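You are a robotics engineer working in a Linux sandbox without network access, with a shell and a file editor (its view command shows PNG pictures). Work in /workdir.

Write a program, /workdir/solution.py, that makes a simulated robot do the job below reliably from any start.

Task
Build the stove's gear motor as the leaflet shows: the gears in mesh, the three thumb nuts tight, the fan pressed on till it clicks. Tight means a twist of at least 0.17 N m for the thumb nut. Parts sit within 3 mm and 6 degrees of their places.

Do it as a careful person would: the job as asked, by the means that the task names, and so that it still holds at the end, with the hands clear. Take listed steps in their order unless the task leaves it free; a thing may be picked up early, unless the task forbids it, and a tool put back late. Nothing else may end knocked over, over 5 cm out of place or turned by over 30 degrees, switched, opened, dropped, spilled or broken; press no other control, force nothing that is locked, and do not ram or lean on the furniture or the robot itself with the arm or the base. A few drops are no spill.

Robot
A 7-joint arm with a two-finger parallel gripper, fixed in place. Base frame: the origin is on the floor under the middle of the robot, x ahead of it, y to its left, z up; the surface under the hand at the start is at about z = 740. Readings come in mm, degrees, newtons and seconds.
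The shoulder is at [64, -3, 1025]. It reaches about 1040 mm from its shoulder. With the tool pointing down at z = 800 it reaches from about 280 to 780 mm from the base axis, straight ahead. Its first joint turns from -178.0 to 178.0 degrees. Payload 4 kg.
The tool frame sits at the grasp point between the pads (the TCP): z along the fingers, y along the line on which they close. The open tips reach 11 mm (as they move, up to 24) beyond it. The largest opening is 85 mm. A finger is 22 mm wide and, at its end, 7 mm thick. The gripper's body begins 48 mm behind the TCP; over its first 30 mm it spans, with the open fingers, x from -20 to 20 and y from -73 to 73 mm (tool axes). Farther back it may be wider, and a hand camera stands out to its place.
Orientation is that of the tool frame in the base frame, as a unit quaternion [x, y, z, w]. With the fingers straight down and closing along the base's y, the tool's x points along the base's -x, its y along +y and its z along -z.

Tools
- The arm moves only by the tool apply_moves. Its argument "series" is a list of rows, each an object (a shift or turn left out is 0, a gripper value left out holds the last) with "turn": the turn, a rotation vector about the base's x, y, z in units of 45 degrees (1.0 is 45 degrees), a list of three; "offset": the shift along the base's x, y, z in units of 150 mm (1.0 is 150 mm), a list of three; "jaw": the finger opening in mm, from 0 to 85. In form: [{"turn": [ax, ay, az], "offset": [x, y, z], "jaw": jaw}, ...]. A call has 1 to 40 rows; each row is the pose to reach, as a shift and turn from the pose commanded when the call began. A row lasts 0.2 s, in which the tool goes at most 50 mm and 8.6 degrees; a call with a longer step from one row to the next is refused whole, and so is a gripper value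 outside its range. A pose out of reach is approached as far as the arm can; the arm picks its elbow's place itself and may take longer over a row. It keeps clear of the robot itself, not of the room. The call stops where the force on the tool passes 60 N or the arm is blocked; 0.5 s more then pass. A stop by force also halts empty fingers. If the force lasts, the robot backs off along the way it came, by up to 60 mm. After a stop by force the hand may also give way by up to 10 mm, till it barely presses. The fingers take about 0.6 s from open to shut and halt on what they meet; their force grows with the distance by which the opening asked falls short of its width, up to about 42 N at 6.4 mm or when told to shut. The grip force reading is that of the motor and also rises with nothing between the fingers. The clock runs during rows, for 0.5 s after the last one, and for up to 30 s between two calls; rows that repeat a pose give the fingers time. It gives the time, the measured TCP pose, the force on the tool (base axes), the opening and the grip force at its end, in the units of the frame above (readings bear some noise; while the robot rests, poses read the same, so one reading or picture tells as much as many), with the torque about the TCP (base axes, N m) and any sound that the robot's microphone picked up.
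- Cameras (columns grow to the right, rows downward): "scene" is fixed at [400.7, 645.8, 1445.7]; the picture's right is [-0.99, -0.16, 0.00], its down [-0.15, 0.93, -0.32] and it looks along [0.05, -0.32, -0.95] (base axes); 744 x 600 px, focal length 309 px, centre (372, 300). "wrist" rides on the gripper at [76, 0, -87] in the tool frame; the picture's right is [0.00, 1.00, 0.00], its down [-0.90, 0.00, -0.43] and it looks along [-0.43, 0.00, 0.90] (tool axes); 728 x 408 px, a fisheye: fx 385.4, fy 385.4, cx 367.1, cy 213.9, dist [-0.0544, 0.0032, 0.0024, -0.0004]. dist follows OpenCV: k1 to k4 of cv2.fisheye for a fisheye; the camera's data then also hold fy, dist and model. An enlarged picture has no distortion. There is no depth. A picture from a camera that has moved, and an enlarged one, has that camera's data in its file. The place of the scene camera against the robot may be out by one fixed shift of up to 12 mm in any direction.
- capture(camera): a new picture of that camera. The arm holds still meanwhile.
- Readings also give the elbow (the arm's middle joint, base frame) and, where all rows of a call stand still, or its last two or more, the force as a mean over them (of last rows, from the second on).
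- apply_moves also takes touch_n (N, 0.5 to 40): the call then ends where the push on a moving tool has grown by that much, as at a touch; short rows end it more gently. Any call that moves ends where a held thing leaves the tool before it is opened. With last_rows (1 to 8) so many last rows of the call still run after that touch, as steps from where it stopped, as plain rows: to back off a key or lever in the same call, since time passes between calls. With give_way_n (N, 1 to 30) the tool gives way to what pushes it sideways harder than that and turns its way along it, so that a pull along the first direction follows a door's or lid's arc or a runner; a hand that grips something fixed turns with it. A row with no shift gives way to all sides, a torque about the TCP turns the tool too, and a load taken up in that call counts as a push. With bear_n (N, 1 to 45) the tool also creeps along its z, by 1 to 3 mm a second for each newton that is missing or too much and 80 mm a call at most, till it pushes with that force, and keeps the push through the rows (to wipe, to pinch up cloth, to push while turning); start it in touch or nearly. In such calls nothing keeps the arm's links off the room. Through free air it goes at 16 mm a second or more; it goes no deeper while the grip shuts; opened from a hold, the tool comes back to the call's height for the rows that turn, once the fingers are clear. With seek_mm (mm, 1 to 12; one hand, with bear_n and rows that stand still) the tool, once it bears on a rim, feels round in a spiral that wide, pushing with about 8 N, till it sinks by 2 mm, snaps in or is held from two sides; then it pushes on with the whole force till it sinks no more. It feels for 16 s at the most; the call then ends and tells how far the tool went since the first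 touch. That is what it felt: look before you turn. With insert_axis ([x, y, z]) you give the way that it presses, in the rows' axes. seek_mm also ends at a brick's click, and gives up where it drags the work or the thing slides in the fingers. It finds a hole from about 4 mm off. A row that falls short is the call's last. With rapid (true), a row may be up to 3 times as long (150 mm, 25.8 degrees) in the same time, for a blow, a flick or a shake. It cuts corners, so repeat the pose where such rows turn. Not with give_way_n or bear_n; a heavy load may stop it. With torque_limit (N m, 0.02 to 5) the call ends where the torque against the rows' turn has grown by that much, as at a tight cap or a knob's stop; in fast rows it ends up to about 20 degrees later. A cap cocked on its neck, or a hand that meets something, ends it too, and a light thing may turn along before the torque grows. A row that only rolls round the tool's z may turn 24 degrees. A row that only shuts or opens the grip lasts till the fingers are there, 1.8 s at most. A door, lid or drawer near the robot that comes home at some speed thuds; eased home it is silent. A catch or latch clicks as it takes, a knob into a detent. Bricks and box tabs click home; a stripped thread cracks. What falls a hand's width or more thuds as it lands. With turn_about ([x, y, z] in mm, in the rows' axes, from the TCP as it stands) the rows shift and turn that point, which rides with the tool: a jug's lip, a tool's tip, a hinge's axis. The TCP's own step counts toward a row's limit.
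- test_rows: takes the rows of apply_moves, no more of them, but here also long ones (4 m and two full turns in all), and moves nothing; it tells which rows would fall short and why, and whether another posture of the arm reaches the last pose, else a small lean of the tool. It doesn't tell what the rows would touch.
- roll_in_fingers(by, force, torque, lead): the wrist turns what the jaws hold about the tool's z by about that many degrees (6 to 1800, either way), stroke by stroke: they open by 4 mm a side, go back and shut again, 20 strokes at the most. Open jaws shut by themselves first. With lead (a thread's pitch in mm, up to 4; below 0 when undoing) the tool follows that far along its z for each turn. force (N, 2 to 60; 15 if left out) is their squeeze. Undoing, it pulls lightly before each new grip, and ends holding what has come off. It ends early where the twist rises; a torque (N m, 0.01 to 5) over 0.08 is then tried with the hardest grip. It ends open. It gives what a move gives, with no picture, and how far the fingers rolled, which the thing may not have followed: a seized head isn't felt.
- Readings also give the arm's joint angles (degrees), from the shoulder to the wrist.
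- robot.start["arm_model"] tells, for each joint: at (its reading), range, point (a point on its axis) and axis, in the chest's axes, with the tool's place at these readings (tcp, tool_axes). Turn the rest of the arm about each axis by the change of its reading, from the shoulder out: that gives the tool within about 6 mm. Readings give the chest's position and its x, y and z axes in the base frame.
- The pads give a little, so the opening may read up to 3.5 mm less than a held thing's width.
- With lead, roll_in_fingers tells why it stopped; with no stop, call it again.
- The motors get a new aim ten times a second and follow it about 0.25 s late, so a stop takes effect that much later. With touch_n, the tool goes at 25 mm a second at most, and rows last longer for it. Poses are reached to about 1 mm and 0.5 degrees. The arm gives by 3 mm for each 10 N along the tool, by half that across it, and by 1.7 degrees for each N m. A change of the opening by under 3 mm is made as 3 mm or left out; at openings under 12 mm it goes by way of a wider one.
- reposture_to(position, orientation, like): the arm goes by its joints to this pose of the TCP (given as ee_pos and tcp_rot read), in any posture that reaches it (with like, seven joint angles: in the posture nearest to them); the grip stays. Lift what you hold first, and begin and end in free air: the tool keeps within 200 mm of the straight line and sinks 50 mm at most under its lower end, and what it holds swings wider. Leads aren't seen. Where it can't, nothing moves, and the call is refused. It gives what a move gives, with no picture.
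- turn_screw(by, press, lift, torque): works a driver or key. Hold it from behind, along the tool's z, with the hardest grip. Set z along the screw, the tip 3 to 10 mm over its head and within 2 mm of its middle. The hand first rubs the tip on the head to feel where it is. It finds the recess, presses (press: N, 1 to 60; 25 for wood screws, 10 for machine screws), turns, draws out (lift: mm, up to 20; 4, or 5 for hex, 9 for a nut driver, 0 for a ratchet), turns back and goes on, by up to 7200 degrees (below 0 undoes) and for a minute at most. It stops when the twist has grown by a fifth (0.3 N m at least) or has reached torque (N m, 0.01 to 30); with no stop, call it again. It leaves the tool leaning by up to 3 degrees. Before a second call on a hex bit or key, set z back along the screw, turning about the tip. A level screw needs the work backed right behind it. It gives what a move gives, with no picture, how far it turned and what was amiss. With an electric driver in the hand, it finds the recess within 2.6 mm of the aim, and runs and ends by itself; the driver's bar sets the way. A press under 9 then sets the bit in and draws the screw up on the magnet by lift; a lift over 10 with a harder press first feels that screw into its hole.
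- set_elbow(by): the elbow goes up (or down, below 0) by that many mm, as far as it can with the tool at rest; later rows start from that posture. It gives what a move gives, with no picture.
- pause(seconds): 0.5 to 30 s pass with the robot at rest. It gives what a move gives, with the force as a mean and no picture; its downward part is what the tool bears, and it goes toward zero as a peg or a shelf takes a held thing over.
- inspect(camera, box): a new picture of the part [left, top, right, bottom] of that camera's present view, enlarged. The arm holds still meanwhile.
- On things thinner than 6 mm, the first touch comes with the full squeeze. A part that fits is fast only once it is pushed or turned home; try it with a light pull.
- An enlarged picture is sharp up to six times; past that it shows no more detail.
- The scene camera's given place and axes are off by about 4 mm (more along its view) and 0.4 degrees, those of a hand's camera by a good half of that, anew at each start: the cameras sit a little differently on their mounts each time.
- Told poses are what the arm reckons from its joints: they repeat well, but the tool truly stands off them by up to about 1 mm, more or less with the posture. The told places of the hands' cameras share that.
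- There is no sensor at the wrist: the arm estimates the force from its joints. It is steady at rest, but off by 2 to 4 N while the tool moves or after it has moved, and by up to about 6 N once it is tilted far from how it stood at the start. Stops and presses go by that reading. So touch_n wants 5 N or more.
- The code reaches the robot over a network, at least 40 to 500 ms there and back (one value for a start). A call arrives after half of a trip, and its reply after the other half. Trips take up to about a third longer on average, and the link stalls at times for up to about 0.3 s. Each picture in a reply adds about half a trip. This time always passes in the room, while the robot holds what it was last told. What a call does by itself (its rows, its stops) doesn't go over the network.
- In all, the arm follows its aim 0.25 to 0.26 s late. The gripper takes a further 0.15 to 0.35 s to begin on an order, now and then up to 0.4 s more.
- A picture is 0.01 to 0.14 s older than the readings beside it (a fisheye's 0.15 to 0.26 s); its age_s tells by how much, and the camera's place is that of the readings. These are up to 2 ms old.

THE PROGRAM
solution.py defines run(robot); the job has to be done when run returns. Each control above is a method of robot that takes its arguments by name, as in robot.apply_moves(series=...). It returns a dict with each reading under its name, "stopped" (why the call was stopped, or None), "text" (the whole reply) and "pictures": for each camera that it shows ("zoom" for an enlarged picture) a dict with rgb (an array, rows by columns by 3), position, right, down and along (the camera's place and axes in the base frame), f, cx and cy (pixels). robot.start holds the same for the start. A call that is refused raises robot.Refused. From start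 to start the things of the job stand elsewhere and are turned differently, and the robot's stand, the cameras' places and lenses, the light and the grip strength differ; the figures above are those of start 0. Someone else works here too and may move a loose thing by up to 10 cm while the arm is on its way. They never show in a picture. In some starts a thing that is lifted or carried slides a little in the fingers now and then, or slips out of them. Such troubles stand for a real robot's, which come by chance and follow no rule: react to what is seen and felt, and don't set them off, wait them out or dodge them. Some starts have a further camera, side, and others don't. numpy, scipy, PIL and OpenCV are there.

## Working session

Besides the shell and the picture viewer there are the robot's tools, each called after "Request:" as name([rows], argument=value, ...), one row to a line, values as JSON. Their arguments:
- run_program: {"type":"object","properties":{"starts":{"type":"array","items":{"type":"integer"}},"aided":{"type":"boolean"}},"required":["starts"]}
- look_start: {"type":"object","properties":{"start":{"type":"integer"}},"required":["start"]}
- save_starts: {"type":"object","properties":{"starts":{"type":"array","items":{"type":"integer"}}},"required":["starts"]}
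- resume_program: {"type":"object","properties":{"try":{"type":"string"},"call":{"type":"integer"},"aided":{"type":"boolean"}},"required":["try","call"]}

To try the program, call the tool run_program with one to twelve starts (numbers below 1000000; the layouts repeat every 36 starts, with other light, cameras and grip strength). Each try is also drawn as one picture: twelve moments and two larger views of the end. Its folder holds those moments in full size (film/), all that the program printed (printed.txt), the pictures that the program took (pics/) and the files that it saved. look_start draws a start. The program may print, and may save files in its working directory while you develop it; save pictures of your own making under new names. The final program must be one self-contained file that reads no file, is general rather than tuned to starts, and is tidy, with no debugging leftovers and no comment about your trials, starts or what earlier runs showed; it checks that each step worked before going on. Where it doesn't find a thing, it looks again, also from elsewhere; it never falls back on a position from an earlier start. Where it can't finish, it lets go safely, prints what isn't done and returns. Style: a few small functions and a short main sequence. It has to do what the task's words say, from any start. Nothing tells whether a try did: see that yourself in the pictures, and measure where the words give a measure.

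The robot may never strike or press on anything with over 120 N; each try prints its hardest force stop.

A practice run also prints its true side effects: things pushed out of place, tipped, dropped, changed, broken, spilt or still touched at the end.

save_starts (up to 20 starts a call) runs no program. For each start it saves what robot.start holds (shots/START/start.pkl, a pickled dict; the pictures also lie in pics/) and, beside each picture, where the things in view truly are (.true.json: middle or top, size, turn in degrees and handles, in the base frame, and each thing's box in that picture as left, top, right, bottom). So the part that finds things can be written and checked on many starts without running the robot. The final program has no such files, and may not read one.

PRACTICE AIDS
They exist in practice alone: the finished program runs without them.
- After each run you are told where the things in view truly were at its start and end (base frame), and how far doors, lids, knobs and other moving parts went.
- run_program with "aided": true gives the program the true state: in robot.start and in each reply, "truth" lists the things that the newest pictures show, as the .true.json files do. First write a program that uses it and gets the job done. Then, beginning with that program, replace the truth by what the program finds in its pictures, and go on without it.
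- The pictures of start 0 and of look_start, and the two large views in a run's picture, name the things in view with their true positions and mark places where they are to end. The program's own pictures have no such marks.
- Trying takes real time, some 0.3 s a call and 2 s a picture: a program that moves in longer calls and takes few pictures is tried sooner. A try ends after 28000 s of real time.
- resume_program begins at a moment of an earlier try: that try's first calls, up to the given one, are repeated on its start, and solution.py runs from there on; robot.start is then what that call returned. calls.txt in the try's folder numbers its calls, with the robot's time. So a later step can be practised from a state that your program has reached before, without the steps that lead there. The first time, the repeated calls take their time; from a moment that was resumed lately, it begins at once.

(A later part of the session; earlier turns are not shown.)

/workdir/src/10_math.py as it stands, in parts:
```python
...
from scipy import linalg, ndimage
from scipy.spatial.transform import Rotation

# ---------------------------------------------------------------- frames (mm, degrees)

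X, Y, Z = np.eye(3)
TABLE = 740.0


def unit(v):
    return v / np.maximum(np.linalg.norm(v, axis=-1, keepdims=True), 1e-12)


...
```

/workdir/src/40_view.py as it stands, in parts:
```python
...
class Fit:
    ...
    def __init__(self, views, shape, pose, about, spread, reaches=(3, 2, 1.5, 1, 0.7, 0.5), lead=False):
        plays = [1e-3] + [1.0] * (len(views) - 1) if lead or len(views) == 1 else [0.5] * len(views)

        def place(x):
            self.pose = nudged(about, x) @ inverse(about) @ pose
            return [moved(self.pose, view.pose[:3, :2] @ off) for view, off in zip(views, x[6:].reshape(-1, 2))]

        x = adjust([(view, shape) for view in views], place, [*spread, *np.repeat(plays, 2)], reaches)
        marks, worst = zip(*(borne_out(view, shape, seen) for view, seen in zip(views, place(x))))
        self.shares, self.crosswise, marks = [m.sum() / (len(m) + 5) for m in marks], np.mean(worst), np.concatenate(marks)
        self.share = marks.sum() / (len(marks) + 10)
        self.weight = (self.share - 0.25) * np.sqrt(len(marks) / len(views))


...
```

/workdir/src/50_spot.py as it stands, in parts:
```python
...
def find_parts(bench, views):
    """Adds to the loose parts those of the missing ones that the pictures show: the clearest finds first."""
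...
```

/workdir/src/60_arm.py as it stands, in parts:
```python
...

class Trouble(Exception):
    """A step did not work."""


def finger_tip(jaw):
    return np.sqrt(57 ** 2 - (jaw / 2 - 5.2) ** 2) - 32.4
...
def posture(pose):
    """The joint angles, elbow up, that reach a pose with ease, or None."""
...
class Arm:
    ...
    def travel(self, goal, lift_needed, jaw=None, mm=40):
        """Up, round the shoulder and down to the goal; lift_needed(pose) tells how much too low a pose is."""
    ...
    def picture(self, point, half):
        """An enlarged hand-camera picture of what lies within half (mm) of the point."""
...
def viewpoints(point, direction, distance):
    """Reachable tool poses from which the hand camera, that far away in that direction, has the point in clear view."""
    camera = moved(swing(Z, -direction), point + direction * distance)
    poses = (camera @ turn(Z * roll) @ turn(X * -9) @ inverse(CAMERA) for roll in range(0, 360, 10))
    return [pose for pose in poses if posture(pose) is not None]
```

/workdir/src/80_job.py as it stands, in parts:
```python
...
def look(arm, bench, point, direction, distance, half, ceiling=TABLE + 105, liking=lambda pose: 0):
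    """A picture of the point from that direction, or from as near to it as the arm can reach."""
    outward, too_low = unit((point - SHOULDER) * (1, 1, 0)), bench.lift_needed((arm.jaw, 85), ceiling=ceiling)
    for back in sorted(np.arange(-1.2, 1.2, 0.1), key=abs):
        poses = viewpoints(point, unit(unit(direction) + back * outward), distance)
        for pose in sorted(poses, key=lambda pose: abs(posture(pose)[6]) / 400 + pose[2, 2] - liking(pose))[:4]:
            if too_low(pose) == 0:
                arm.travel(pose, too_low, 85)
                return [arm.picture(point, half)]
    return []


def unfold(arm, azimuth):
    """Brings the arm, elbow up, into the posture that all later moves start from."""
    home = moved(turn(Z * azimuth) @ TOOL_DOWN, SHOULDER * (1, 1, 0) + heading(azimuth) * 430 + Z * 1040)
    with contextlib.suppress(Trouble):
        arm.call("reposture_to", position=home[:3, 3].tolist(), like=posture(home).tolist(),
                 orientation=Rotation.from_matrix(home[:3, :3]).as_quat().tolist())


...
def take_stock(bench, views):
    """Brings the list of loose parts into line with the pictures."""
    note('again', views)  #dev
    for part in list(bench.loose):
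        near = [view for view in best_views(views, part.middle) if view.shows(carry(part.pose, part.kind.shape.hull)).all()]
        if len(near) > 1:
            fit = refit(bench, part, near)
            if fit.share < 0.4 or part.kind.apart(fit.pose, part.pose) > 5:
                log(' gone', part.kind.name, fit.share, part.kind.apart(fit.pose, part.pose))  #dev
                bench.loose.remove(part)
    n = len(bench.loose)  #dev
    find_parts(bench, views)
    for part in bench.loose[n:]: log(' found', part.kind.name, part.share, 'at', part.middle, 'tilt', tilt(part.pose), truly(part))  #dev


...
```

```bash
cd /workdir; cat src/50_spot.py
```

```text
# ---------------------------------------------------------------- finding things

SURE = 0.58  # the share of a part's edges that the pictures bear out where there is no doubt of it


def lattice(xs, ys, step):
    return np.stack(np.meshgrid(np.arange(*xs, step), np.arange(*ys, step), [0.0], indexing="ij"), -1)[:, :, 0]


def laid_flat(view, image, grid):
    """The image's values at the grid's points; NaN where they don't show."""
    values = cv2.remap(image, view.project(grid).astype(np.float32), None, cv2.INTER_LINEAR)
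    return np.where(view.shows(grid.reshape(-1, 3)).reshape(values.shape), values, np.nan)


def best_match(grid, plans, stamps, yaws):
    """The pose at which each stamp's points cover most of its plan, and the product of the shares."""
    axes = np.array([grid[1, 0] - grid[0, 0], grid[0, 1] - grid[0, 0]])
    best = 0, None
    for yaw in yaws:
        score = 1
        for plan, stamp in zip(plans, stamps):
            cells = np.rint(carry(turn(Z * yaw), stamp.reshape(-1, 3)) @ axes.T / (axes[0] @ axes[0])).astype(int)
            kernel = np.zeros([2 * abs(cells).max() + 1] * 2, np.float32)
            np.add.at(kernel, tuple(cells.T + len(kernel) // 2), 1 / len(cells))
            score = score * cv2.filter2D(np.nan_to_num(plan), -1, kernel, borderType=cv2.BORDER_CONSTANT)
        if score.max() > best[0]:
            best = score.max(), shift(*grid.reshape(-1, 3)[score.argmax()]) @ turn(Z * yaw)
    return best


def spot_base(view):
    """How well the picture shows a green plate in a wooden frame, and roughly where, with the robot at its -y."""
    grid, block = lattice((-400, 1000), (-1000, 1000), 4) + Z * PLATE, lattice((-114, 115), (-70, 71), 4)
    inner = (abs(block) < (92, 54, 1)).all(2)
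    smooth = cv2.GaussianBlur(view.rgb, (0, 0), 0.8)
    plans = [laid_flat(view, tinted(smooth, tint), grid) for tint in (green, wooden)]
    score, middle = best_match(grid, plans, [block[inner], block[~inner]], range(0, 180, 4))
    if middle is None:
        return 0, None
    return score, middle @ turn(Z * 180 * (carry(inverse(middle), SHOULDER)[1] > 0)) @ shift(-BASE_MIDDLE, 0, 0)


def base_as_seen(view, rough, yaws=(0,)):
    """The base's pose in one picture, from a pose up to 12 mm off."""
    middle = rough @ shift(BASE_MIDDLE, 0, 0)
    starts = [middle @ shift(*off) @ turn(Z * yaw) @ inverse(middle) @ rough
              for off in lattice((-10, 11), (-10, 11), 5).reshape(-1, 3) for yaw in yaws]
    fits = (Fit([view], BASE, start, middle, (5, 5, 4, 0.02, 0.02, 2), narrowing(3.5)) for start in starts)
    return max(fits, key=lambda fit: fit.share).pose


def calibrate(views, rough):
    """The base's pose and the hand camera's true seat on its mount, from pictures taken all round the base."""
    def place(x):
        return [view.pose @ inverse(moved(nudged(view.told, x[6:12]), play)) @ nudged(base, x[:6])
                for view, play in zip(views, x[12:].reshape(-1, 3))]

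    first = base_as_seen(views[0], rough, (-2, 2))
    base = shift(*first[:2, 3], PLATE) @ turn(Z * bearing(first[:3, 0]))
    plays = [(base - base_as_seen(view, base))[:3, 3] for view in views]
    spread = [8, 8, 0.1, 0.02, 0.02, 4, 2.5, 2.5, 2.5, 0.2, 0.2, 0.2] + [0.3] * (3 * len(views))
    x = adjust([(view, BASE) for view in views], place, spread, (1.5, 1.5, 1, 1, 0.7, 0.5, 0.5), np.r_[np.zeros(12), np.ravel(plays)])
    mount = nudged(np.eye(4), x[6:12])
    for view in views:
        view.pose = view.told @ mount
    return nudged(base, x[:6]), mount


def clutter(views, grid, known=()):
    """How thick the edges lie at the grid's points in every picture, leaving out those of the known (shape, pose)."""
    plans = []
    for view in views:
        scale = view.scale(view.eye + view.middle * (view.eye[2] - TABLE) / -view.middle[2])
        power = sum((cv2.Sobel(view.tones(0.35 * scale), -1, *order) * 0.11 * max(scale, 2.3)) ** 2 for order in ((1, 0), (0, 1))).sum(2)
        told = np.zeros(power.shape, np.uint8)
        for shape, pose in known:
            rims = carry(pose, shape.hull)
            for u, v in view.project(rims[view.shows(rims)]).astype(int):
                cv2.circle(told, (u, v), int(3.5 * scale), 1, -1)
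        plans.append(laid_flat(view, cv2.GaussianBlur(power / (power + 0.16 ** 2) * (1 - told), (0, 0), 4 * scale), grid))
    return np.where(np.isfinite(plans).sum(0) > 1, np.fmin.reduce(plans), 0).astype(np.float32)


def find_fixtures(views, base):
    """The two boards and the leaflet as (shape, pose), and how far the table's edge is in front of the base."""
    grid = carry(base, lattice((-560, 640), (-330, 330), 2))
    grid[..., 2] = BOARD
    busy = clutter(views, grid, [(BASE, base), (PLINTH, base)]).clip(0, 0.15) / 0.15
    yaws, found = bearing(base[:3, 0]) + np.arange(-30, 31, 2), []
    for board in (PEG_BOARD, PARTS_BOARD):
        _, pose = best_match(grid, [busy], [board.points[board.points[:, 2] == 0]], yaws)
        showing = [view for view in views if view.shows(carry(pose, board.points)).mean() > 0.2]
        found.append((board, Fit(showing, board, pose, pose, (5, 5, 0.01, 0.01, 0.01, 3), (5, 4, 3, 2, 1.5, 1)).pose))
    print_area, before = lattice((-200, 201), (0, 25), 4), lattice((-230, 231), (-24, -7), 4)
    beside = lattice((-250, 251), (0, 25), 4)
    _, foot = best_match(grid, [busy, 1 - busy], [print_area, np.vstack([before.reshape(-1, 3), *[beside[abs(beside[..., 0]) > 222]] * 5])], yaws)
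    found.append((LEAFLET, foot @ shift(0, 0, TABLE - BOARD) @ LEAFLET_LEAN))
    return found, 330 - 2 * np.median(busy[:, :80], 0).argmax()


def tint_share(views, kind, pose):
    shares = []
    for view in views:
        points = carry(pose, kind.flesh)
        u, v = view.project(points[view.shows(points)]).astype(int).T
        shares.extend(tinted(view.rgb[v, u], kind.tint))
    return sum(shares) / (len(shares) + 1)


def best_views(views, spot):
    showing = (view for view in views if view.shows(spot[None], 25)[0])
    return sorted(showing, key=lambda view: angle(spot - view.eye, view.middle))[:3]


def stood_up(kind, pose, level):
    """The pose set upright on that level, with its middle over the same spot."""
    upright = swing(pose[:3, 2], Z) @ pose
    return moved(upright, np.r_[(carry(pose, kind.middle) - carry(upright, kind.middle))[:2], level - upright[2, 3]])


def polished(views, kind, rough):
    """The best fit that a rough pose leads to; one that stands on a level surface is favoured."""
    reaches, fits = narrowing(kind.size / 16 + 2.2), []
    for pose in kind.phases(rough):
        middle = carry(pose, kind.middle)
        fits.append(Fit(views, kind.shape, pose, shift(*middle), (10, 10, 10, 15, 15, 15), reaches))
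        for level in LEVELS:
            if tilt(pose) < 33 and abs(middle[2] - kind.middle[2] - level) < 4 + kind.size / 9:
                upright = stood_up(kind, pose, level)
                fits.append(Fit(views, kind.shape, upright, upright, (10, 10, 0.01, 0.01, 0.01, 15), reaches))
                fits[-1].weight *= 1.08
    return max(fits, key=lambda fit: fit.weight)


def identify(bench, views, spot, thorough, highest=26):
    """The missing part that, at rest over the spot, accounts best for the pictures; or None."""
    views, parts = [view.behind(bench.parts()) for view in best_views(views, spot)], []
    patches = [facing(view, spot, 1, 20 + highest // 2).rgb for view in views]
    for kind in dict.fromkeys(bench.missing()):
        if len(views) < 2 or max(tinted(patch, kind.tint).sum() for patch in patches) < 60:
            continue
        attitudes = kind.attitudes(180 if thorough or kind.period < 20 else 15 if kind is TOP else 30)
        for rough in search(views, kind, spot, max(kind.size / 2 + 8, highest / 3), attitudes, highest):
            fit = polished(views, kind, rough)
            if (fit.share > 0.47 and fit.crosswise > 0.3 and tint_share(views, kind, fit.pose) > 0.2
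                    and clearance(kind.shape, fit.pose, bench.parts()) > -4 and -10 < clearance(kind.shape, fit.pose, bench.things()) < 4):
                parts.append(Part(kind, fit.pose, views, fit.share, fit.weight))
                parts[-1].fit = fit  #dev
    return max(parts, key=lambda part: part.weight, default=None)


def finds_on_table(bench, views, thorough):
    """What seems to lie at the places where the pictures have edges that nothing known accounts for."""
    if not bench.missing():
        return
    grid = bench.grid()
    busy = cv2.GaussianBlur(clutter(views, grid, bench.things()), (0, 0), 3) * bench.before_leaflet(grid)
    for _ in range(45):
        if not bench.missing() or busy.max() < 0.035:
            break
        spot = grid.reshape(-1, 3)[busy.argmax()]
        busy[np.linalg.norm(grid - spot, axis=2) < 20] = 0
        part = identify(bench, views, spot, thorough)
        DEBUG(spot, part, thorough)  #dev
        if part:
            yield part
        if part and part.share > SURE:
            close = np.linalg.norm(grid - part.middle, axis=2) < part.kind.size / 2 + 30
            busy[close] *= part.kind.shape.distance(carry(inverse(part.pose), grid[close])) > 16


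def finds_on_base(bench, views):
    spots = carry(bench.base, lattice((-50, 140), (-35, 40), 62)).reshape(-1, 3) + Z * 40
    return filter(None, (identify(bench, views, spot, True, 130) for spot in spots if bench.missing()))


def find_parts(bench, views):
    """Adds to the loose parts those of the missing ones that the pictures show: the clearest finds first."""
    rounds = [(finds_on_table(bench, views, False), SURE), (finds_on_table(bench, views, True), 0), (finds_on_base(bench, views), SURE)]
    for finds, least_share in rounds[len(bench.missing()) < 3:]:
        unclear = []
        for part in finds:
            (bench.loose if part.share > (0.65 if tilt(part.pose) < 12 else 0.75) else unclear).append(part)
        for part in sorted(unclear, key=lambda part: -part.weight):
            if part.share > least_share and part.kind in bench.missing() and clearance(part.kind.shape, part.pose, bench.parts()) > -4:
                bench.loose.append(part)
```

```bash
cd /workdir; python - <<'E'
p='src/60_arm.py'; s=open(p).read()
t='''

class Trouble(Exception):
    """A step did not work."""
'''
assert t in s
s=s.replace(t,''); open(p,'w').write(s)
p='src/10_math.py'; s=open(p).read()
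s=s.replace('''from scipy.spatial.transform import Rotation
''','''from scipy.spatial.transform import Rotation


class Trouble(Exception):
    """A step did not work."""

''',1); open(p,'w').write(s)
p='src/40_view.py'; s=open(p).read()
s=s.replace('''        plays = [1e-3] +''','''        if not views:
            raise Trouble("there is no picture to go by")
        plays = [1e-3] +''',1); open(p,'w').write(s)
p='src/80_job.py'; s=open(p).read()
old=s[s.index('    for back in sorted(np.arange(-1.2'):s.index('def unfold')]
new='''    poses = (pose for back in sorted(np.arange(-1.2, 1.2, 0.1), key=abs)
             for pose in sorted(viewpoints(point, unit(unit(direction) + back * outward), distance),
                                key=lambda pose: abs(posture(pose)[6]) / 400 + pose[2, 2] - liking(pose))[:4])
    for pose in itertools.islice((pose for pose in poses if too_low(pose) == 0), 2):
        with contextlib.suppress(Trouble):
            arm.travel(pose, too_low, 85)
            return [arm.picture(point, half)]
    return []


'''
s=s.replace(old,new)
s=s.replace('''    n = len(bench.loose)  #dev
    find_parts(bench, views)
''','''    n = len(bench.loose)  #dev
    if len(views) > 1:
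        find_parts(bench, views)
''')
open(p,'w').write(s)
E
sh dev/build.sh dev/r3.py
```

```text
(no output)
```

Request:
run_program(starts=[72,73,74,78,83,85,86,87], aided=true)

```text
start 72: the program ran to its end; ended at 1805 s after 589 calls; force stops 0; side effects: none; picture: runs/026_start72/film.png
truly, at the start (base frame, mm): flanged bush middle [263.0, 374.0, 747.0], turned 112.0 degrees; output gear middle [175.0, 378.0, 781.0], turned 134.0 degrees; brass gear middle [323.0, 721.0, 758.0], turned 163.0 degrees; nylon gear middle [385.0, 445.0, 765.0], turned -110.0 degrees; spacer sleeve middle [83.0, 494.0, 765.0], turned 73.0 degrees; spacer sleeve middle [214.0, 566.0, 777.0], turned -122.0 degrees; spacer sleeve middle [370.0, 308.0, 765.0], turned 66.0 degrees; motor rotor middle [315.0, 192.0, 780.0], turned -169.0 degrees; top plate middle [736.0, 238.0, 775.0], turned -45.0 degrees; motor coil middle [543.0, 82.0, 758.0], turned 42.0 degrees; bearing bridge middle [649.0, 334.0, 759.0], turned 127.0 degrees; thumb nut middle [823.0, 124.0, 759.0], turned 111.0 degrees; thumb nut middle [512.0, 147.0, 750.0], turned 149.0 degrees; thumb nut middle [638.0, -110.0, 747.0], turned 135.0 degrees; cooling fan middle [786.0, 55.0, 762.0], turned 92.0 degrees; peg board middle [282.0, 545.0, 761.0], turned -54.0 degrees
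truly, at the end (base frame, mm): output gear middle [436.0, 357.0, 807.0], turned 100.0 degrees; brass gear middle [461.0, 331.0, 796.0], turned 178.0 degrees; nylon gear middle [487.0, 306.0, 801.0], turned -119.0 degrees; spacer sleeve middle [479.0, 251.0, 789.0], turned 13.0 degrees; spacer sleeve middle [541.0, 313.0, 789.0], turned -167.0 degrees; spacer sleeve middle [405.0, 387.0, 789.0], turned 125.0 degrees; motor rotor middle [511.0, 282.0, 835.0], turned -155.0 degrees; top plate middle [462.0, 330.0, 826.0], turned -45.0 degrees; motor coil middle [521.0, 272.0, 839.0], turned -45.0 degrees; bearing bridge middle [511.0, 282.0, 842.0], turned 135.0 degrees; thumb nut middle [541.0, 313.0, 865.0], turned 132.0 degrees; thumb nut middle [479.0, 251.0, 865.0], turned -39.0 degrees; thumb nut middle [404.0, 388.0, 830.0], turned -158.0 degrees; cooling fan middle [511.0, 282.0, 876.0], turned 121.0 degrees; parts board middle [706.0, 165.0, 752.0], turned -45.0 degrees; gear motor leaflet middle [687.0, 577.0, 873.0], turned -45.0 degrees
The gear motor is built.

start 73: the program ran to its end; ended at 1825 s after 661 calls; force stops 0; side effects: none; picture: runs/026_start73/film.png
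truly, at the start (base frame, mm): flanged bush middle [592.0, 316.0, 747.0], turned -40.0 degrees; output gear middle [496.0, -43.0, 781.0], turned 15.0 degrees; brass gear middle [647.0, 95.0, 770.0], turned 174.0 degrees; nylon gear middle [758.0, -175.0, 753.0], turned 92.0 degrees; spacer sleeve middle [490.0, 170.0, 765.0], turned -11.0 degrees; spacer sleeve middle [794.0, 26.0, 765.0], turned -27.0 degrees; spacer sleeve middle [577.0, -66.0, 765.0], turned 154.0 degrees; motor rotor middle [564.0, -215.0, 780.0], turned -142.0 degrees; top plate middle [760.0, -439.0, 775.0], turned -83.0 degrees; motor coil middle [605.0, -455.0, 767.0], turned -59.0 degrees; bearing bridge middle [735.0, -622.0, 766.0], turned -162.0 degrees; thumb nut middle [622.0, -553.0, 759.0], turned 110.0 degrees; thumb nut middle [472.0, -307.0, 747.0], turned -95.0 degrees; thumb nut middle [473.0, -428.0, 747.0], turned -145.0 degrees; cooling fan middle [608.0, -636.0, 760.0], turned -28.0 degrees
truly, at the end (base frame, mm): output gear middle [660.0, -106.0, 806.0], turned 11.0 degrees; brass gear middle [660.0, -142.0, 796.0], turned 110.0 degrees; nylon gear middle [660.0, -178.0, 801.0], turned 93.0 degrees; spacer sleeve middle [616.0, -212.0, 789.0], turned -40.0 degrees; motor rotor middle [660.0, -213.0, 835.0], turned -101.0 degrees; top plate middle [661.0, -144.0, 826.0], turned -90.0 degrees; motor coil middle [660.0, -227.0, 839.0], turned -90.0 degrees; bearing bridge middle [660.0, -212.0, 842.0], turned -90.0 degrees; thumb nut middle [660.0, -62.0, 830.0], turned 162.0 degrees; thumb nut middle [616.0, -212.0, 865.0], turned -66.0 degrees; thumb nut middle [704.0, -212.0, 865.0], turned -101.0 degrees; cooling fan middle [660.0, -213.0, 876.0], turned 120.0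 degrees; parts board middle [692.0, -478.0, 752.0], turned -83.0 degrees; gear motor leaflet middle [992.0, -77.0, 873.0], turned -94.0 degrees; peg board middle [630.0, 145.0, 761.0], turned -90.0 degrees
The gear motor is built.

start 74: the program ran to its end; ended at 1735 s after 607 calls; force stops 0; side effects: none; picture: runs/026_start74/film.png
truly, at the start (base frame, mm): flanged bush middle [208.0, 407.0, 759.0], turned -82.0 degrees; output gear middle [307.0, 652.0, 781.0], turned -125.0 degrees; brass gear middle [73.0, 593.0, 758.0], turned -62.0 degrees; nylon gear middle [551.0, 436.0, 753.0], turned -94.0 degrees; spacer sleeve middle [269.0, 327.0, 765.0], turned -50.0 degrees; spacer sleeve middle [375.0, 293.0, 765.0], turned 160.0 degrees; spacer sleeve middle [194.0, 694.0, 765.0], turned 92.0 degrees; motor rotor middle [227.0, 494.0, 792.0], turned 45.0 degrees; top plate middle [687.0, 172.0, 775.0], turned -45.0 degrees; motor coil middle [379.0, 199.0, 754.0], turned 39.0 degrees; bearing bridge middle [587.0, 269.0, 759.0], turned 159.0 degrees; thumb nut middle [749.0, -22.0, 750.0], turned 20.0 degrees; thumb nut middle [647.0, -151.0, 747.0], turned 21.0 degrees; thumb nut middle [670.0, -13.0, 759.0], turned -163.0 degrees; cooling fan middle [807.0, 43.0, 760.0], turned 106.0 degrees; peg board middle [237.0, 513.0, 761.0], turned -45.0 degrees
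truly, at the end (base frame, mm): output gear middle [436.0, 356.0, 807.0], turned 112.0 degrees; brass gear middle [461.0, 331.0, 796.0], turned -159.0 degrees; nylon gear middle [487.0, 305.0, 801.0], turned -94.0 degrees; spacer sleeve middle [541.0, 313.0, 789.0], turned 160.0 degrees; spacer sleeve middle [479.0, 251.0, 789.0], turned 47.0 degrees; motor rotor middle [511.0, 282.0, 835.0], turned 15.0 degrees; top plate middle [462.0, 330.0, 826.0], turned -45.0 degrees; motor coil middle [521.0, 272.0, 839.0], turned -45.0 degrees; bearing bridge middle [510.0, 282.0, 842.0], turned 135.0 degrees; thumb nut middle [404.0, 387.0, 830.0], turned 143.0 degrees; thumb nut middle [541.0, 313.0, 865.0], turned 65.0 degrees; thumb nut middle [479.0, 250.0, 865.0], turned -131.0 degrees; cooling fan middle [511.0, 282.0, 876.0], turned -135.0 degrees; parts board middle [658.0, 99.0, 752.0], turned -45.0 degrees; gear motor leaflet middle [626.0, 629.0, 873.0], turned -44.0 degrees; peg board middle [237.0, 513.0, 761.0], turned -45.0 degrees
the output gear is not where it was; looking again
The gear motor is built.

start 78: the program ran to its end; ended at 1968 s after 909 calls; force stops 0; side effects: none; picture: runs/026_start78/film.png
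truly, at the start (base frame, mm): flanged bush middle [188.0, 631.0, 747.0], turned -85.0 degrees; output gear middle [78.0, 522.0, 781.0], turned 134.0 degrees; brass gear middle [293.0, 302.0, 759.0], turned 178.0 degrees; nylon gear middle [672.0, 327.0, 753.0], turned 93.0 degrees; spacer sleeve middle [112.0, 419.0, 765.0], turned 137.0 degrees; spacer sleeve middle [183.0, 371.0, 765.0], turned -148.0 degrees; spacer sleeve middle [417.0, 204.0, 765.0], turned -83.0 degrees; motor rotor middle [491.0, 183.0, 780.0], turned 144.0 degrees; top plate middle [718.0, 93.0, 775.0], turned -46.0 degrees; motor coil middle [533.0, -7.0, 764.0], turned 45.0 degrees; bearing bridge middle [366.0, 161.0, 759.0], turned -129.0 degrees; thumb nut middle [622.0, -63.0, 759.0], turned 135.0 degrees; thumb nut middle [605.0, -112.0, 747.0], turned -151.0 degrees; thumb nut middle [801.0, 198.0, 747.0], turned 40.0 degrees; cooling fan middle [820.0, -11.0, 762.0], turned 62.0 degrees; peg board middle [303.0, 484.0, 761.0], turned -48.0 degrees
truly, at the end (base frame, mm): output gear middle [471.0, 322.0, 807.0], turned 87.0 degrees; brass gear middle [496.0, 295.0, 796.0], turned 119.0 degrees; nylon gear middle [522.0, 270.0, 801.0], turned 95.0 degrees; spacer sleeve middle [577.0, 277.0, 789.0], turned 76.0 degrees; spacer sleeve middle [440.0, 352.0, 789.0], turned 136.0 degrees; spacer sleeve middle [395.0, 149.0, 748.0], turned 65.0 degrees; motor rotor middle [407.0, 169.0, 753.0], turned -130.0 degrees; top plate middle [718.0, 93.0, 775.0], turned -46.0 degrees; motor coil middle [533.0, -7.0, 764.0], turned 45.0 degrees; bearing bridge middle [365.0, 159.0, 759.0], turned -131.0 degrees; thumb nut middle [622.0, -63.0, 759.0], turned 135.0 degrees; thumb nut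 middle [605.0, -112.0, 747.0], turned -151.0 degrees; thumb nut middle [801.0, 198.0, 747.0], turned 40.0 degrees; cooling fan middle [820.0, -11.0, 762.0], turned 62.0 degrees; peg board middle [303.0, 484.0, 761.0], turned -48.0 degrees; gear motor leaflet middle [722.0, 513.0, 873.0], turned -49.0 degrees
a part slipped from the fingers; looking again
a part slipped from the fingers; looking again
a part slipped from the fingers; looking again
there is no way to take the sleeve; looking again
there is no way to take the sleeve; looking again
there is no way to take the sleeve; looking again
there is no way to take the sleeve; looking again
there is no way to take the sleeve; looking again
there is no way to take the sleeve; looking again
there is no way to take the sleeve; looking again
there is no way to take the sleeve; looking again
there is no way to take the sleeve; looking again
there is no way to take the sleeve; looking again
Stopped: the sleeve could not be put in. Not done: sleeve, top plate, rotor, coil, bridge, nut, nut, nut, fan.

start 83: the program ran to its end; ended at 1673 s after 540 calls; force stops 0; side effects: none; picture: runs/026_start83/film.png
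truly, at the start (base frame, mm): flanged bush middle [686.0, -7.0, 747.0], turned 140.0 degrees; output gear middle [576.0, -394.0, 781.0], turned -73.0 degrees; brass gear middle [415.0, -110.0, 759.0], turned 28.0 degrees; nylon gear middle [414.0, -500.0, 756.0], turned -82.0 degrees; spacer sleeve middle [704.0, -218.0, 765.0], turned -51.0 degrees; spacer sleeve middle [537.0, -449.0, 765.0], turned 157.0 degrees; spacer sleeve middle [490.0, -75.0, 777.0], turned -85.0 degrees; motor rotor middle [628.0, -339.0, 780.0], turned -136.0 degrees; top plate middle [249.0, -602.0, 775.0], turned -133.0 degrees; motor coil middle [2.0, -510.0, 754.0], turned 44.0 degrees; bearing bridge middle [145.0, -477.0, 771.0], turned -98.0 degrees; thumb nut middle [52.0, -452.0, 747.0], turned 35.0 degrees; thumb nut middle [79.0, -722.0, 747.0], turned 107.0 degrees; thumb nut middle [-48.0, -610.0, 747.0], turned -54.0 degrees; cooling fan middle [219.0, -404.0, 757.0], turned 93.0 degrees
truly, at the end (base frame, mm): output gear middle [427.0, -365.0, 807.0], turned -80.0 degrees; brass gear middle [402.0, -391.0, 796.0], turned -66.0 degrees; nylon gear middle [376.0, -416.0, 801.0], turned -108.0 degrees; motor rotor middle [352.0, -440.0, 835.0], turned -151.0 degrees; top plate middle [401.0, -391.0, 826.0], turned -135.0 degrees; motor coil middle [342.0, -450.0, 839.0], turned -135.0 degrees; bearing bridge middle [353.0, -440.0, 842.0], turned -135.0 degrees; thumb nut middle [321.0, -408.0, 865.0], turned 67.0 degrees; thumb nut middle [384.0, -471.0, 865.0], turned 166.0 degrees; thumb nut middle [458.0, -334.0, 830.0], turned 10.0 degrees; cooling fan middle [352.0, -440.0, 876.0], turned -9.0 degrees; parts board middle [175.0, -576.0, 752.0], turned -133.0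 degrees; gear motor leaflet middle [586.0, -650.0, 873.0], turned -133.0 degrees; peg board middle [565.0, -136.0, 761.0], turned -139.0 degrees
The gear motor is built.

start 85: the program ran to its end; ended at 2080 s after 764 calls; force stops 0; side effects: none; picture: runs/026_start85/film.png
truly, at the start (base frame, mm): flanged bush middle [327.0, 393.0, 759.0], turned -77.0 degrees; output gear middle [500.0, 347.0, 781.0], turned 67.0 degrees; brass gear middle [430.0, 272.0, 759.0], turned 131.0 degrees; nylon gear middle [457.0, 61.0, 753.0], turned 170.0 degrees; spacer sleeve middle [262.0, 311.0, 765.0], turned -88.0 degrees; spacer sleeve middle [551.0, 425.0, 748.0], turned -51.0 degrees; spacer sleeve middle [461.0, 446.0, 777.0], turned -120.0 degrees; motor rotor middle [363.0, 197.0, 780.0], turned 69.0 degrees; top plate middle [826.0, -10.0, 775.0], turned -54.0 degrees; motor coil middle [714.0, 261.0, 754.0], turned -138.0 degrees; bearing bridge middle [596.0, 21.0, 759.0], turned -172.0 degrees; thumb nut middle [899.0, 100.0, 747.0], turned 68.0 degrees; thumb nut middle [646.0, -148.0, 747.0], turned -20.0 degrees; thumb nut middle [845.0, -218.0, 752.0], turned -82.0 degrees; cooling fan middle [898.0, -147.0, 762.0], turned -115.0 degrees; peg board middle [373.0, 428.0, 761.0], turned -49.0 degrees
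truly, at the end (base frame, mm): output gear middle [577.0, 216.0, 806.0], turned 56.0 degrees; brass gear middle [603.0, 189.0, 796.0], turned 94.0 degrees; nylon gear middle [628.0, 164.0, 801.0], turned -157.0 degrees; spacer sleeve middle [683.0, 172.0, 789.0], turned -133.0 degrees; spacer sleeve middle [621.0, 109.0, 789.0], turned 90.0 degrees; spacer sleeve middle [546.0, 247.0, 789.0], turned -165.0 degrees; motor rotor middle [652.0, 141.0, 835.0], turned 83.0 degrees; top plate middle [603.0, 189.0, 826.0], turned -45.0 degrees; motor coil middle [663.0, 131.0, 839.0], turned -45.0 degrees; bearing bridge middle [651.0, 141.0, 842.0], turned -45.0 degrees; thumb nut middle [683.0, 172.0, 865.0], turned 85.0 degrees; thumb nut middle [621.0, 109.0, 865.0], turned -6.0 degrees; thumb nut middle [546.0, 246.0, 830.0], turned -143.0 degrees; cooling fan middle [652.0, 141.0, 876.0], turned -149.0 degrees; parts board middle [786.0, -77.0, 752.0], turned -54.0 degrees; gear motor leaflet middle [773.0, 434.0, 873.0], turned -40.0 degrees
a part slipped from the fingers; looking again
The gear motor is built.

start 86: the program ran to its end; ended at 1798 s after 613 calls; force stops 0; side effects: none; picture: runs/026_start86/film.png
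truly, at the start (base frame, mm): flanged bush middle [524.0, 541.0, 747.0], turned 80.0 degrees; output gear middle [229.0, 689.0, 781.0], turned 39.0 degrees; brass gear middle [469.0, 453.0, 762.0], turned 177.0 degrees; nylon gear middle [179.0, 399.0, 753.0], turned 37.0 degrees; spacer sleeve middle [181.0, 564.0, 777.0], turned -82.0 degrees; spacer sleeve middle [409.0, 523.0, 777.0], turned -60.0 degrees; spacer sleeve middle [188.0, 525.0, 777.0], turned -137.0 degrees; motor rotor middle [469.0, 229.0, 780.0], turned 5.0 degrees; top plate middle [816.0, 189.0, 775.0], turned -48.0 degrees; motor coil middle [660.0, 388.0, 754.0], turned 116.0 degrees; bearing bridge middle [693.0, -12.0, 766.0], turned -116.0 degrees; thumb nut middle [755.0, -146.0, 747.0], turned -2.0 degrees; thumb nut middle [846.0, -38.0, 747.0], turned 90.0 degrees; thumb nut middle [726.0, 342.0, 747.0], turned 42.0 degrees; cooling fan middle [484.0, 105.0, 750.0], turned -143.0 degrees; peg board middle [307.0, 513.0, 761.0], turned -45.0 degrees
truly, at the end (base frame, mm): output gear middle [506.0, 357.0, 807.0], turned 11.0 degrees; brass gear middle [532.0, 331.0, 796.0], turned 26.0 degrees; nylon gear middle [558.0, 306.0, 801.0], turned -12.0 degrees; spacer sleeve middle [550.0, 251.0, 789.0], turned -129.0 degrees; spacer sleeve middle [475.0, 387.0, 789.0], turned -120.0 degrees; spacer sleeve middle [612.0, 313.0, 789.0], turned 178.0 degrees; motor rotor middle [582.0, 282.0, 835.0], turned 20.0 degrees; top plate middle [533.0, 331.0, 826.0], turned -45.0 degrees; motor coil middle [592.0, 271.0, 839.0], turned -45.0 degrees; bearing bridge middle [581.0, 282.0, 842.0], turned -45.0 degrees; thumb nut middle [612.0, 313.0, 865.0], turned 46.0 degrees; thumb nut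 middle [550.0, 251.0, 865.0], turned 117.0 degrees; thumb nut middle [475.0, 388.0, 830.0], turned -134.0 degrees; cooling fan middle [582.0, 282.0, 876.0], turned -134.0 degrees; gear motor leaflet middle [816.0, 504.0, 873.0], turned -49.0 degrees; parts board middle [783.0, 117.0, 752.0], turned -48.0 degrees
a part slipped from the fingers; looking again
a part slipped from the fingers; looking again
a part slipped from the fingers; looking again
The gear motor is built.

start 87: the program ran to its end; ended at 1655 s after 556 calls; force stops 0; side effects: none; picture: runs/026_start87/film.png
truly, at the start (base frame, mm): flanged bush middle [619.0, 269.0, 759.0], turned 105.0 degrees; output gear middle [401.0, 239.0, 781.0], turned -58.0 degrees; brass gear middle [331.0, 22.0, 758.0], turned -133.0 degrees; nylon gear middle [607.0, -118.0, 753.0], turned 173.0 degrees; spacer sleeve middle [402.0, -25.0, 765.0], turned -62.0 degrees; spacer sleeve middle [363.0, 309.0, 765.0], turned 135.0 degrees; spacer sleeve middle [561.0, 156.0, 777.0], turned -150.0 degrees; motor rotor middle [382.0, -117.0, 780.0], turned -47.0 degrees; top plate middle [609.0, -439.0, 775.0], turned -88.0 degrees; motor coil middle [355.0, -210.0, 754.0], turned 16.0 degrees; bearing bridge middle [569.0, -642.0, 766.0], turned 150.0 degrees; thumb nut middle [283.0, -263.0, 747.0], turned 115.0 degrees; thumb nut middle [464.0, -630.0, 752.0], turned -1.0 degrees; thumb nut middle [608.0, -277.0, 747.0], turned 3.0 degrees; cooling fan middle [304.0, -339.0, 750.0], turned -53.0 degrees; parts board middle [538.0, -473.0, 752.0], turned -88.0 degrees
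truly, at the end (base frame, mm): output gear middle [511.0, -106.0, 806.0], turned -106.0 degrees; brass gear middle [510.0, -142.0, 796.0], turned 170.0 degrees; nylon gear middle [510.0, -178.0, 801.0], turned 178.0 degrees; spacer sleeve middle [510.0, -62.0, 789.0], turned -106.0 degrees; spacer sleeve middle [466.0, -212.0, 789.0], turned 61.0 degrees; spacer sleeve middle [554.0, -212.0, 789.0], turned 165.0 degrees; motor rotor middle [510.0, -212.0, 835.0], turned -32.0 degrees; top plate middle [510.0, -143.0, 826.0], turned -90.0 degrees; motor coil middle [510.0, -227.0, 839.0], turned -90.0 degrees; bearing bridge middle [510.0, -212.0, 842.0], turned -90.0 degrees; thumb nut middle [554.0, -212.0, 865.0], turned 102.0 degrees; thumb nut middle [510.0, -62.0, 830.0], turned -143.0 degrees; thumb nut middle [466.0, -212.0, 865.0], turned 34.0 degrees; cooling fan middle [510.0, -212.0, 876.0], turned -30.0 degrees; parts board middle [538.0, -473.0, 752.0], turned -88.0 degrees; gear motor leaflet middle [805.0, -84.0, 873.0], turned -104.0 degrees
the bush is not where it was; looking again
The gear motor is built.
```

```bash
cd /workdir; sed -n '1,200p' runs/026_start78/log.txt | grep -vE "^ found .*t0\]|above|^ sight|lowered" | cut -c1-170 | head -70; for s in 85 86; do echo == $s; grep -B3 -A3 slipped runs/026_start$s/log.txt | cut -c1-170; done
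```

```text
cal 0.78 (471.1 320.8 764.0) (-0.13 -1.1 0.84) (0.89 0.86 0.90 0.92)
 found coil 0.85 at (533.2 -7.6 764.5) tilt 15.81 [err 0 -1 0 t16]
 found brass gear 0.85 at (293.5 302.1 759.3) tilt 3.66 [err 1 0 0 t4]
 doubt coil
 found coil 0.83 at (533.0 -7.8 764.1) tilt 15.89 [err 0 -1 0 t16]
== aside rotor (111.9 -83.1 15.7)
pick rotor grip (0.00 0.00 43.0) 0.00 share (0.85 0.83 0.79) moved 0.32 tilt 0.00 z 740.00
TROUBLE a part slipped from the fingers jaw 0.00 at (416.4 374.6 905.9) t 220.10
 gone sleeve 0.13 1.72
 found sleeve 0.64 at (672.2 473.9 776.6) tilt 47.22 [err 277 325 29 t90]
 gone sleeve 0.30 0.53
 found sleeve 0.54 at (409.2 136.6 747.4) tilt 97.30 [err 14 -12 -1 t90]
 gone sleeve 0.39 1.43
 found sleeve 0.56 at (414.4 310.2 761.3) tilt 89.94 [err 19 161 13 t90]
 doubt sleeve
 found sleeve 0.69 at (395.4 148.5 746.8) tilt 89.68 [err 0 -0 -1 t90]
 doubt sleeve
 found rotor 0.57 at (407.0 168.5 751.5) tilt 88.22 [err -0 -0 -1 t90]
 found sleeve 0.49 at (512.9 211.1 760.7) tilt 89.88 [err 118 62 13 t90]
 doubt sleeve
 found sleeve 0.75 at (395.1 148.7 747.0) tilt 90.92 [err 0 -0 -1 t90]
== step 0 bush t 731.40 call 325
pick bush grip (0.00 0.00 11.0) 0.00 share (0.79 0.81 0.81 0.82) moved 0.73 tilt 0.00 z 740.00
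TROUBLE a part slipped from the fingers jaw 0.00 at (471.2 321.0 883.3) t 755.30
 on seat? 0.30 6.68
 found bush 0.80 at (471.9 287.8 774.9) tilt 66.96 [err 1 -0 -0 t68]
pick bush grip (0.00 0.00 11.0) -30.00 share (0.85 0.78 0.79 0.79) moved 0.28 tilt 66.92 z 772.09
 set down (171.5 615.1 747.7) tilt 0.59 off 0.21 None
pick bush grip (0.00 0.00 11.0) 0.00 share (0.75 0.85 0.83 0.78) moved 0.19 tilt 0.00 z 740.00
TROUBLE a part slipped from the fingers jaw 0.00 at (227.1 588.7 814.7) t 877.70
 found bush 0.79 at (197.3 604.8 750.7) tilt 66.63 [err 1 -0 -0 t68]
pick bush grip (0.00 0.00 11.0) 7.50 share (0.82 0.78 0.74 0.79) moved 0.99 tilt 66.70 z 748.53
  touch 4.48
  pressed 20 (-0.13 0.81 4.1) 20.40 
  pressed 32 (-0.13 0.81 0.28) 32.30 
  pressed 45 (-0.03 0.81 0.28) 44.90 
  pushed (-0.13 0.81 0.18) 50.30 None 
 seated share 0.69 off -0.70 [err 0 -0 -1 t0]
== step 1 output gear t 976.50 call 448
pick output gear grip (0.00 0.00 45.0) 0.00 share (0.81 0.83 0.81) moved 0.44 tilt 0.00 z 740.00
 seated share 0.79 off -0.19 [err -0 -1 0 t0]
== step 2 brass gear t 1021.50 call 470
pick brass gear grip (0.00 0.00 27.0) 0.00 share (0.75 0.78 0.92) moved 0.81 tilt 3.49 z 740.91
  twisted off (-0.33 -0.00 0.61) F 6.10 jaw 14.00 
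 seated share 0.80 off 0.18 [err -0 -0 -0 t0]
== step 3 nylon gear t 1067.70 call 493
pick nylon gear grip (0.00 0.00 21.5) 0.00 share (0.76 0.90 0.91) moved 0.12 tilt 0.00 z 740.00
 seated share 0.63 off 1.27 [err 0 -0 0 t0]
== step 4 sleeve t 1108.20 call 512
pick sleeve grip (0.00 0.00 42.0) 0.00 share (0.82 0.89 0.91 0.87) moved 0.41 tilt 0.00 z 740.00
 seated share 0.77 off -0.25 [err 0 -0 -0 t0]
== step 5 sleeve t 1151.80 call 535
pick sleeve grip (0.00 0.00 42.0) 0.00 share (0.82 0.90 0.90 0.93) moved 0.27 tilt 0.00 z 740.00
 seated share 0.75 off 0.29 [err 0 0 1 t0]
== step 6 sleeve t 1197.90 call 556
TROUBLE there is no way to take the sleeve jaw 24.40 at (577.3 276.9 851.9) t 1197.90
 doubt sleeve
 found sleeve 0.77 at (395.5 148.9 747.8) tilt 90.24 [err 1 -0 -0 t90]
TROUBLE there is no way to take the sleeve jaw 85.20 at (512.1 241.4 982.5) t 1274.20
 doubt sleeve
TROUBLE there is no way to take the sleeve jaw 85.20 at (423.3 305.3 958.0) t 1456.80
TROUBLE there is no way to take the sleeve jaw 85.20 at (411.8 248.0 974.7) t 1507.80
TROUBLE there is no way to take the sleeve jaw 85.20 at (442.9 310.5 981.8) t 1554.20
TROUBLE there is no way to take the sleeve jaw 85.20 at (473.5 396.0 984.1) t 1594.90
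TROUBLE there is no way to take the sleeve jaw 85.20 at (378.6 362.2 979.5) t 1640.50
 doubt sleeve
 doubt sleeve
TROUBLE there is no way to take the sleeve jaw 85.20 at (485.2 341.8 979.3) t 1838.10
TROUBLE there is no way to take the sleeve jaw 85.20 at (475.8 393.8 984.4) t 1877.90
TROUBLE there is no way to take the sleeve jaw 85.20 at (432.8 406.8 981.7) t 1921.60
== 85
 set down (545.7 13.9 750.0) tilt 15.13 off 1.20 None
 found nut 0.75 at (544.7 9.9 747.9) tilt 4.41 [err -0 -1 1 t0]
pick nut grip (0.00 0.00 9.7) 0.00 share (0.76 0.70 0.69 0.72) moved 1.90 tilt 0.00 z 740.00
TROUBLE a part slipped from the fingers jaw 0.00 at (555.4 191.7 878.1) t 1585.50
 found nut 0.68 at (460.6 195.6 747.7) tilt 179.11 [err -84 185 1 t0]
pick nut grip (0.00 0.00 9.7) -142.50 share (0.80 0.64 0.66 0.76) moved 1.06 tilt 179.17 z 754.62
 set down (530.6 27.3 755.1) tilt 75.12 off -4.25 None
== 86
 seated share 0.81 off 0.22 [err 1 -0 -1 t0]
== step 2 brass gear t 371.70 call 180
pick brass gear grip (0.00 0.00 27.0) 0.00 share (0.77 0.88 0.73 0.75) moved 0.83 tilt 0.00 z 740.00
TROUBLE a part slipped from the fingers jaw 0.00 at (565.0 154.2 862.0) t 395.20
 found brass gear 0.74 at (576.9 118.6 759.4) tilt 5.10 [err 1 -0 0 t5]
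pick brass gear grip (0.00 0.00 27.0) 0.00 share (0.73 0.76 0.57 0.88) moved 0.43 tilt 5.02 z 741.57
 sight share 0.74 0.76 slid (-0.36 0.13 0.01) (-0.00 0.19 -0.09) host (-0.29 -0.10 0.00)
--
 seated share 0.81 off 0.18 [err 0 0 -1 t0]
== step 11 nut t 854.40 call 399
pick nut grip (0.00 0.00 9.7) -7.50 share (0.69 0.80 0.70) moved 0.59 tilt 0.00 z 740.00
TROUBLE a part slipped from the fingers jaw 0.00 at (722.9 340.0 824.7) t 879.20
 found nut 0.67 at (725.8 342.5 747.2) tilt 0.00 [err -0 1 0 t0]
pick nut grip (0.00 0.00 9.7) -7.50 share (0.70 0.68 0.58 0.71) moved 0.07 tilt 0.00 z 740.00
TROUBLE a part slipped from the fingers jaw 0.00 at (724.0 340.9 823.5) t 919.80
 found nut 0.66 at (738.5 332.0 752.1) tilt 90.44 [err 1 0 -1 t90]
pick nut grip (0.00 0.00 9.7) -22.50 share (0.70 0.80 0.75 0.80) moved 0.22 tilt 0.00 z 740.00
 set down (559.9 70.5 747.0) tilt 0.12 off -0.57 None
```

```bash
cd /workdir; for s in 72 73 74 83 85 86 87; do echo == $s; grep -E "TROUBLE|aside|gone|sought|short by|Error|seated\?|on seat|STOPPED|last turn|pushed|END" runs/026_start$s/log.txt | cut -c1-110 | tr '\n' ';' ; echo; done
```

```text
== 72
== aside bridge (167.4 135.1 -4.8);== aside nylon gear (-98.4 26.7 0.25);== aside sleeve (-11.8 -81.3 1.3);  pushed (0.69 0.02 -0.28) 49.20 None ;  sought off (-1.1 -0.61 -0.01) F 5.70 jaw 40.80 the tool went since the first touch: [-0.1, -0.6, -0.2];  last turn 0.04 0.24 41.90;  last turn 0.10 0.23 42.10;  last turn 0.14 0.49 42.20;END cpu 157.94 MB 376;
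== 73
== aside sleeve (-40.4 -82.4 1.2);== aside nylon gear (69.3 98.0 -10.8);== aside rotor (108.6 -96.2 15.7);  pushed (-0.56 0.11 -0.01) 48.70 None ; seated? 0.62 2.13;  last turn -0.28 0.11 37.80;  last turn -0.22 0.13 38.00;  last turn -0.14 0.07 37.70;END cpu 282.79 MB 437;
== 74
== aside bridge (168.9 44.8 -4.8);== aside sleeve (1.9 -88.0 1.3);  pushed (0.26 0.14 0.10) 49.70 None ;TROUBLE the output gear is not where it was jaw 20.00 at (307.7 653.0 850.8) t 402.60;  sought off (-0.74 1.6 0.61) F -1.90 jaw 58.00 the tool went since the first touch: [0.0, 2.0, -5.6];  last turn 0.08 0.38 45.90;  last turn -0.04 0.27 46.00;  last turn 0.14 0.37 46.10;END cpu 180.75 MB 403;
== 83
== aside nylon gear (104.7 87.3 -7.7);  pushed (-0.22 -0.35 -0.11) 49.20 None ;  last turn -0.12 0.22 46.00;  last turn 0.03 0.44 45.80; seated? 0.37 2.18;  last turn -0.17 0.09 45.90;END cpu 167.56 MB 410;
== 85
== aside bridge (150.8 -123.7 -4.8);  pushed (0.09 0.43 -0.03) 49.70 None ;  sought off (-0.41 -1.9 1.2) F -0.60 jaw 58.00 the tool went since the first touch: [1.1, 1.2, -5.6];  last turn 0.19 0.58 39.90;  last turn 0.18 0.52 40.00;TROUBLE a part slipped from the fingers jaw 0.00 at (555.4 191.7 878.1) t 1585.50;  last turn 0.19 0.33 39.70;END cpu 262.62 MB 463;
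== 86
== aside brass gear (-95.3 42.0 -1.2);  pushed (-0.52 0.14 -0.11) 48.90 None ;TROUBLE a part slipped from the fingers jaw 0.00 at (565.0 154.2 862.0) t 395.20;  sought off (-1.2 0.41 -2.5) F 1.20 jaw 13.70 the tool went since the first touch: [-0.9, -0.1, -32.9];TROUBLE a part slipped from the fingers jaw 0.00 at (722.9 340.0 824.7) t 879.20;TROUBLE a part slipped from the fingers jaw 0.00 at (724.0 340.9 823.5) t 919.80;  last turn -0.06 0.44 45.90;  last turn 0.00 0.41 45.60;  last turn 0.11 0.13 46.10;END cpu 157.17 MB 426;
== 87
== aside nylon gear (12.3 97.3 -10.8);TROUBLE the bush is not where it was jaw 32.00 at (619.0 268.4 810.4) t 257.70;  pushed (-0.09 -0.88 -0.31) 52.60 None ;  last turn -0.04 0.21 47.10;  last turn -0.15 0.54 46.50;  last turn 0.05 0.29 46.90;END cpu 174.84 MB 417;
```

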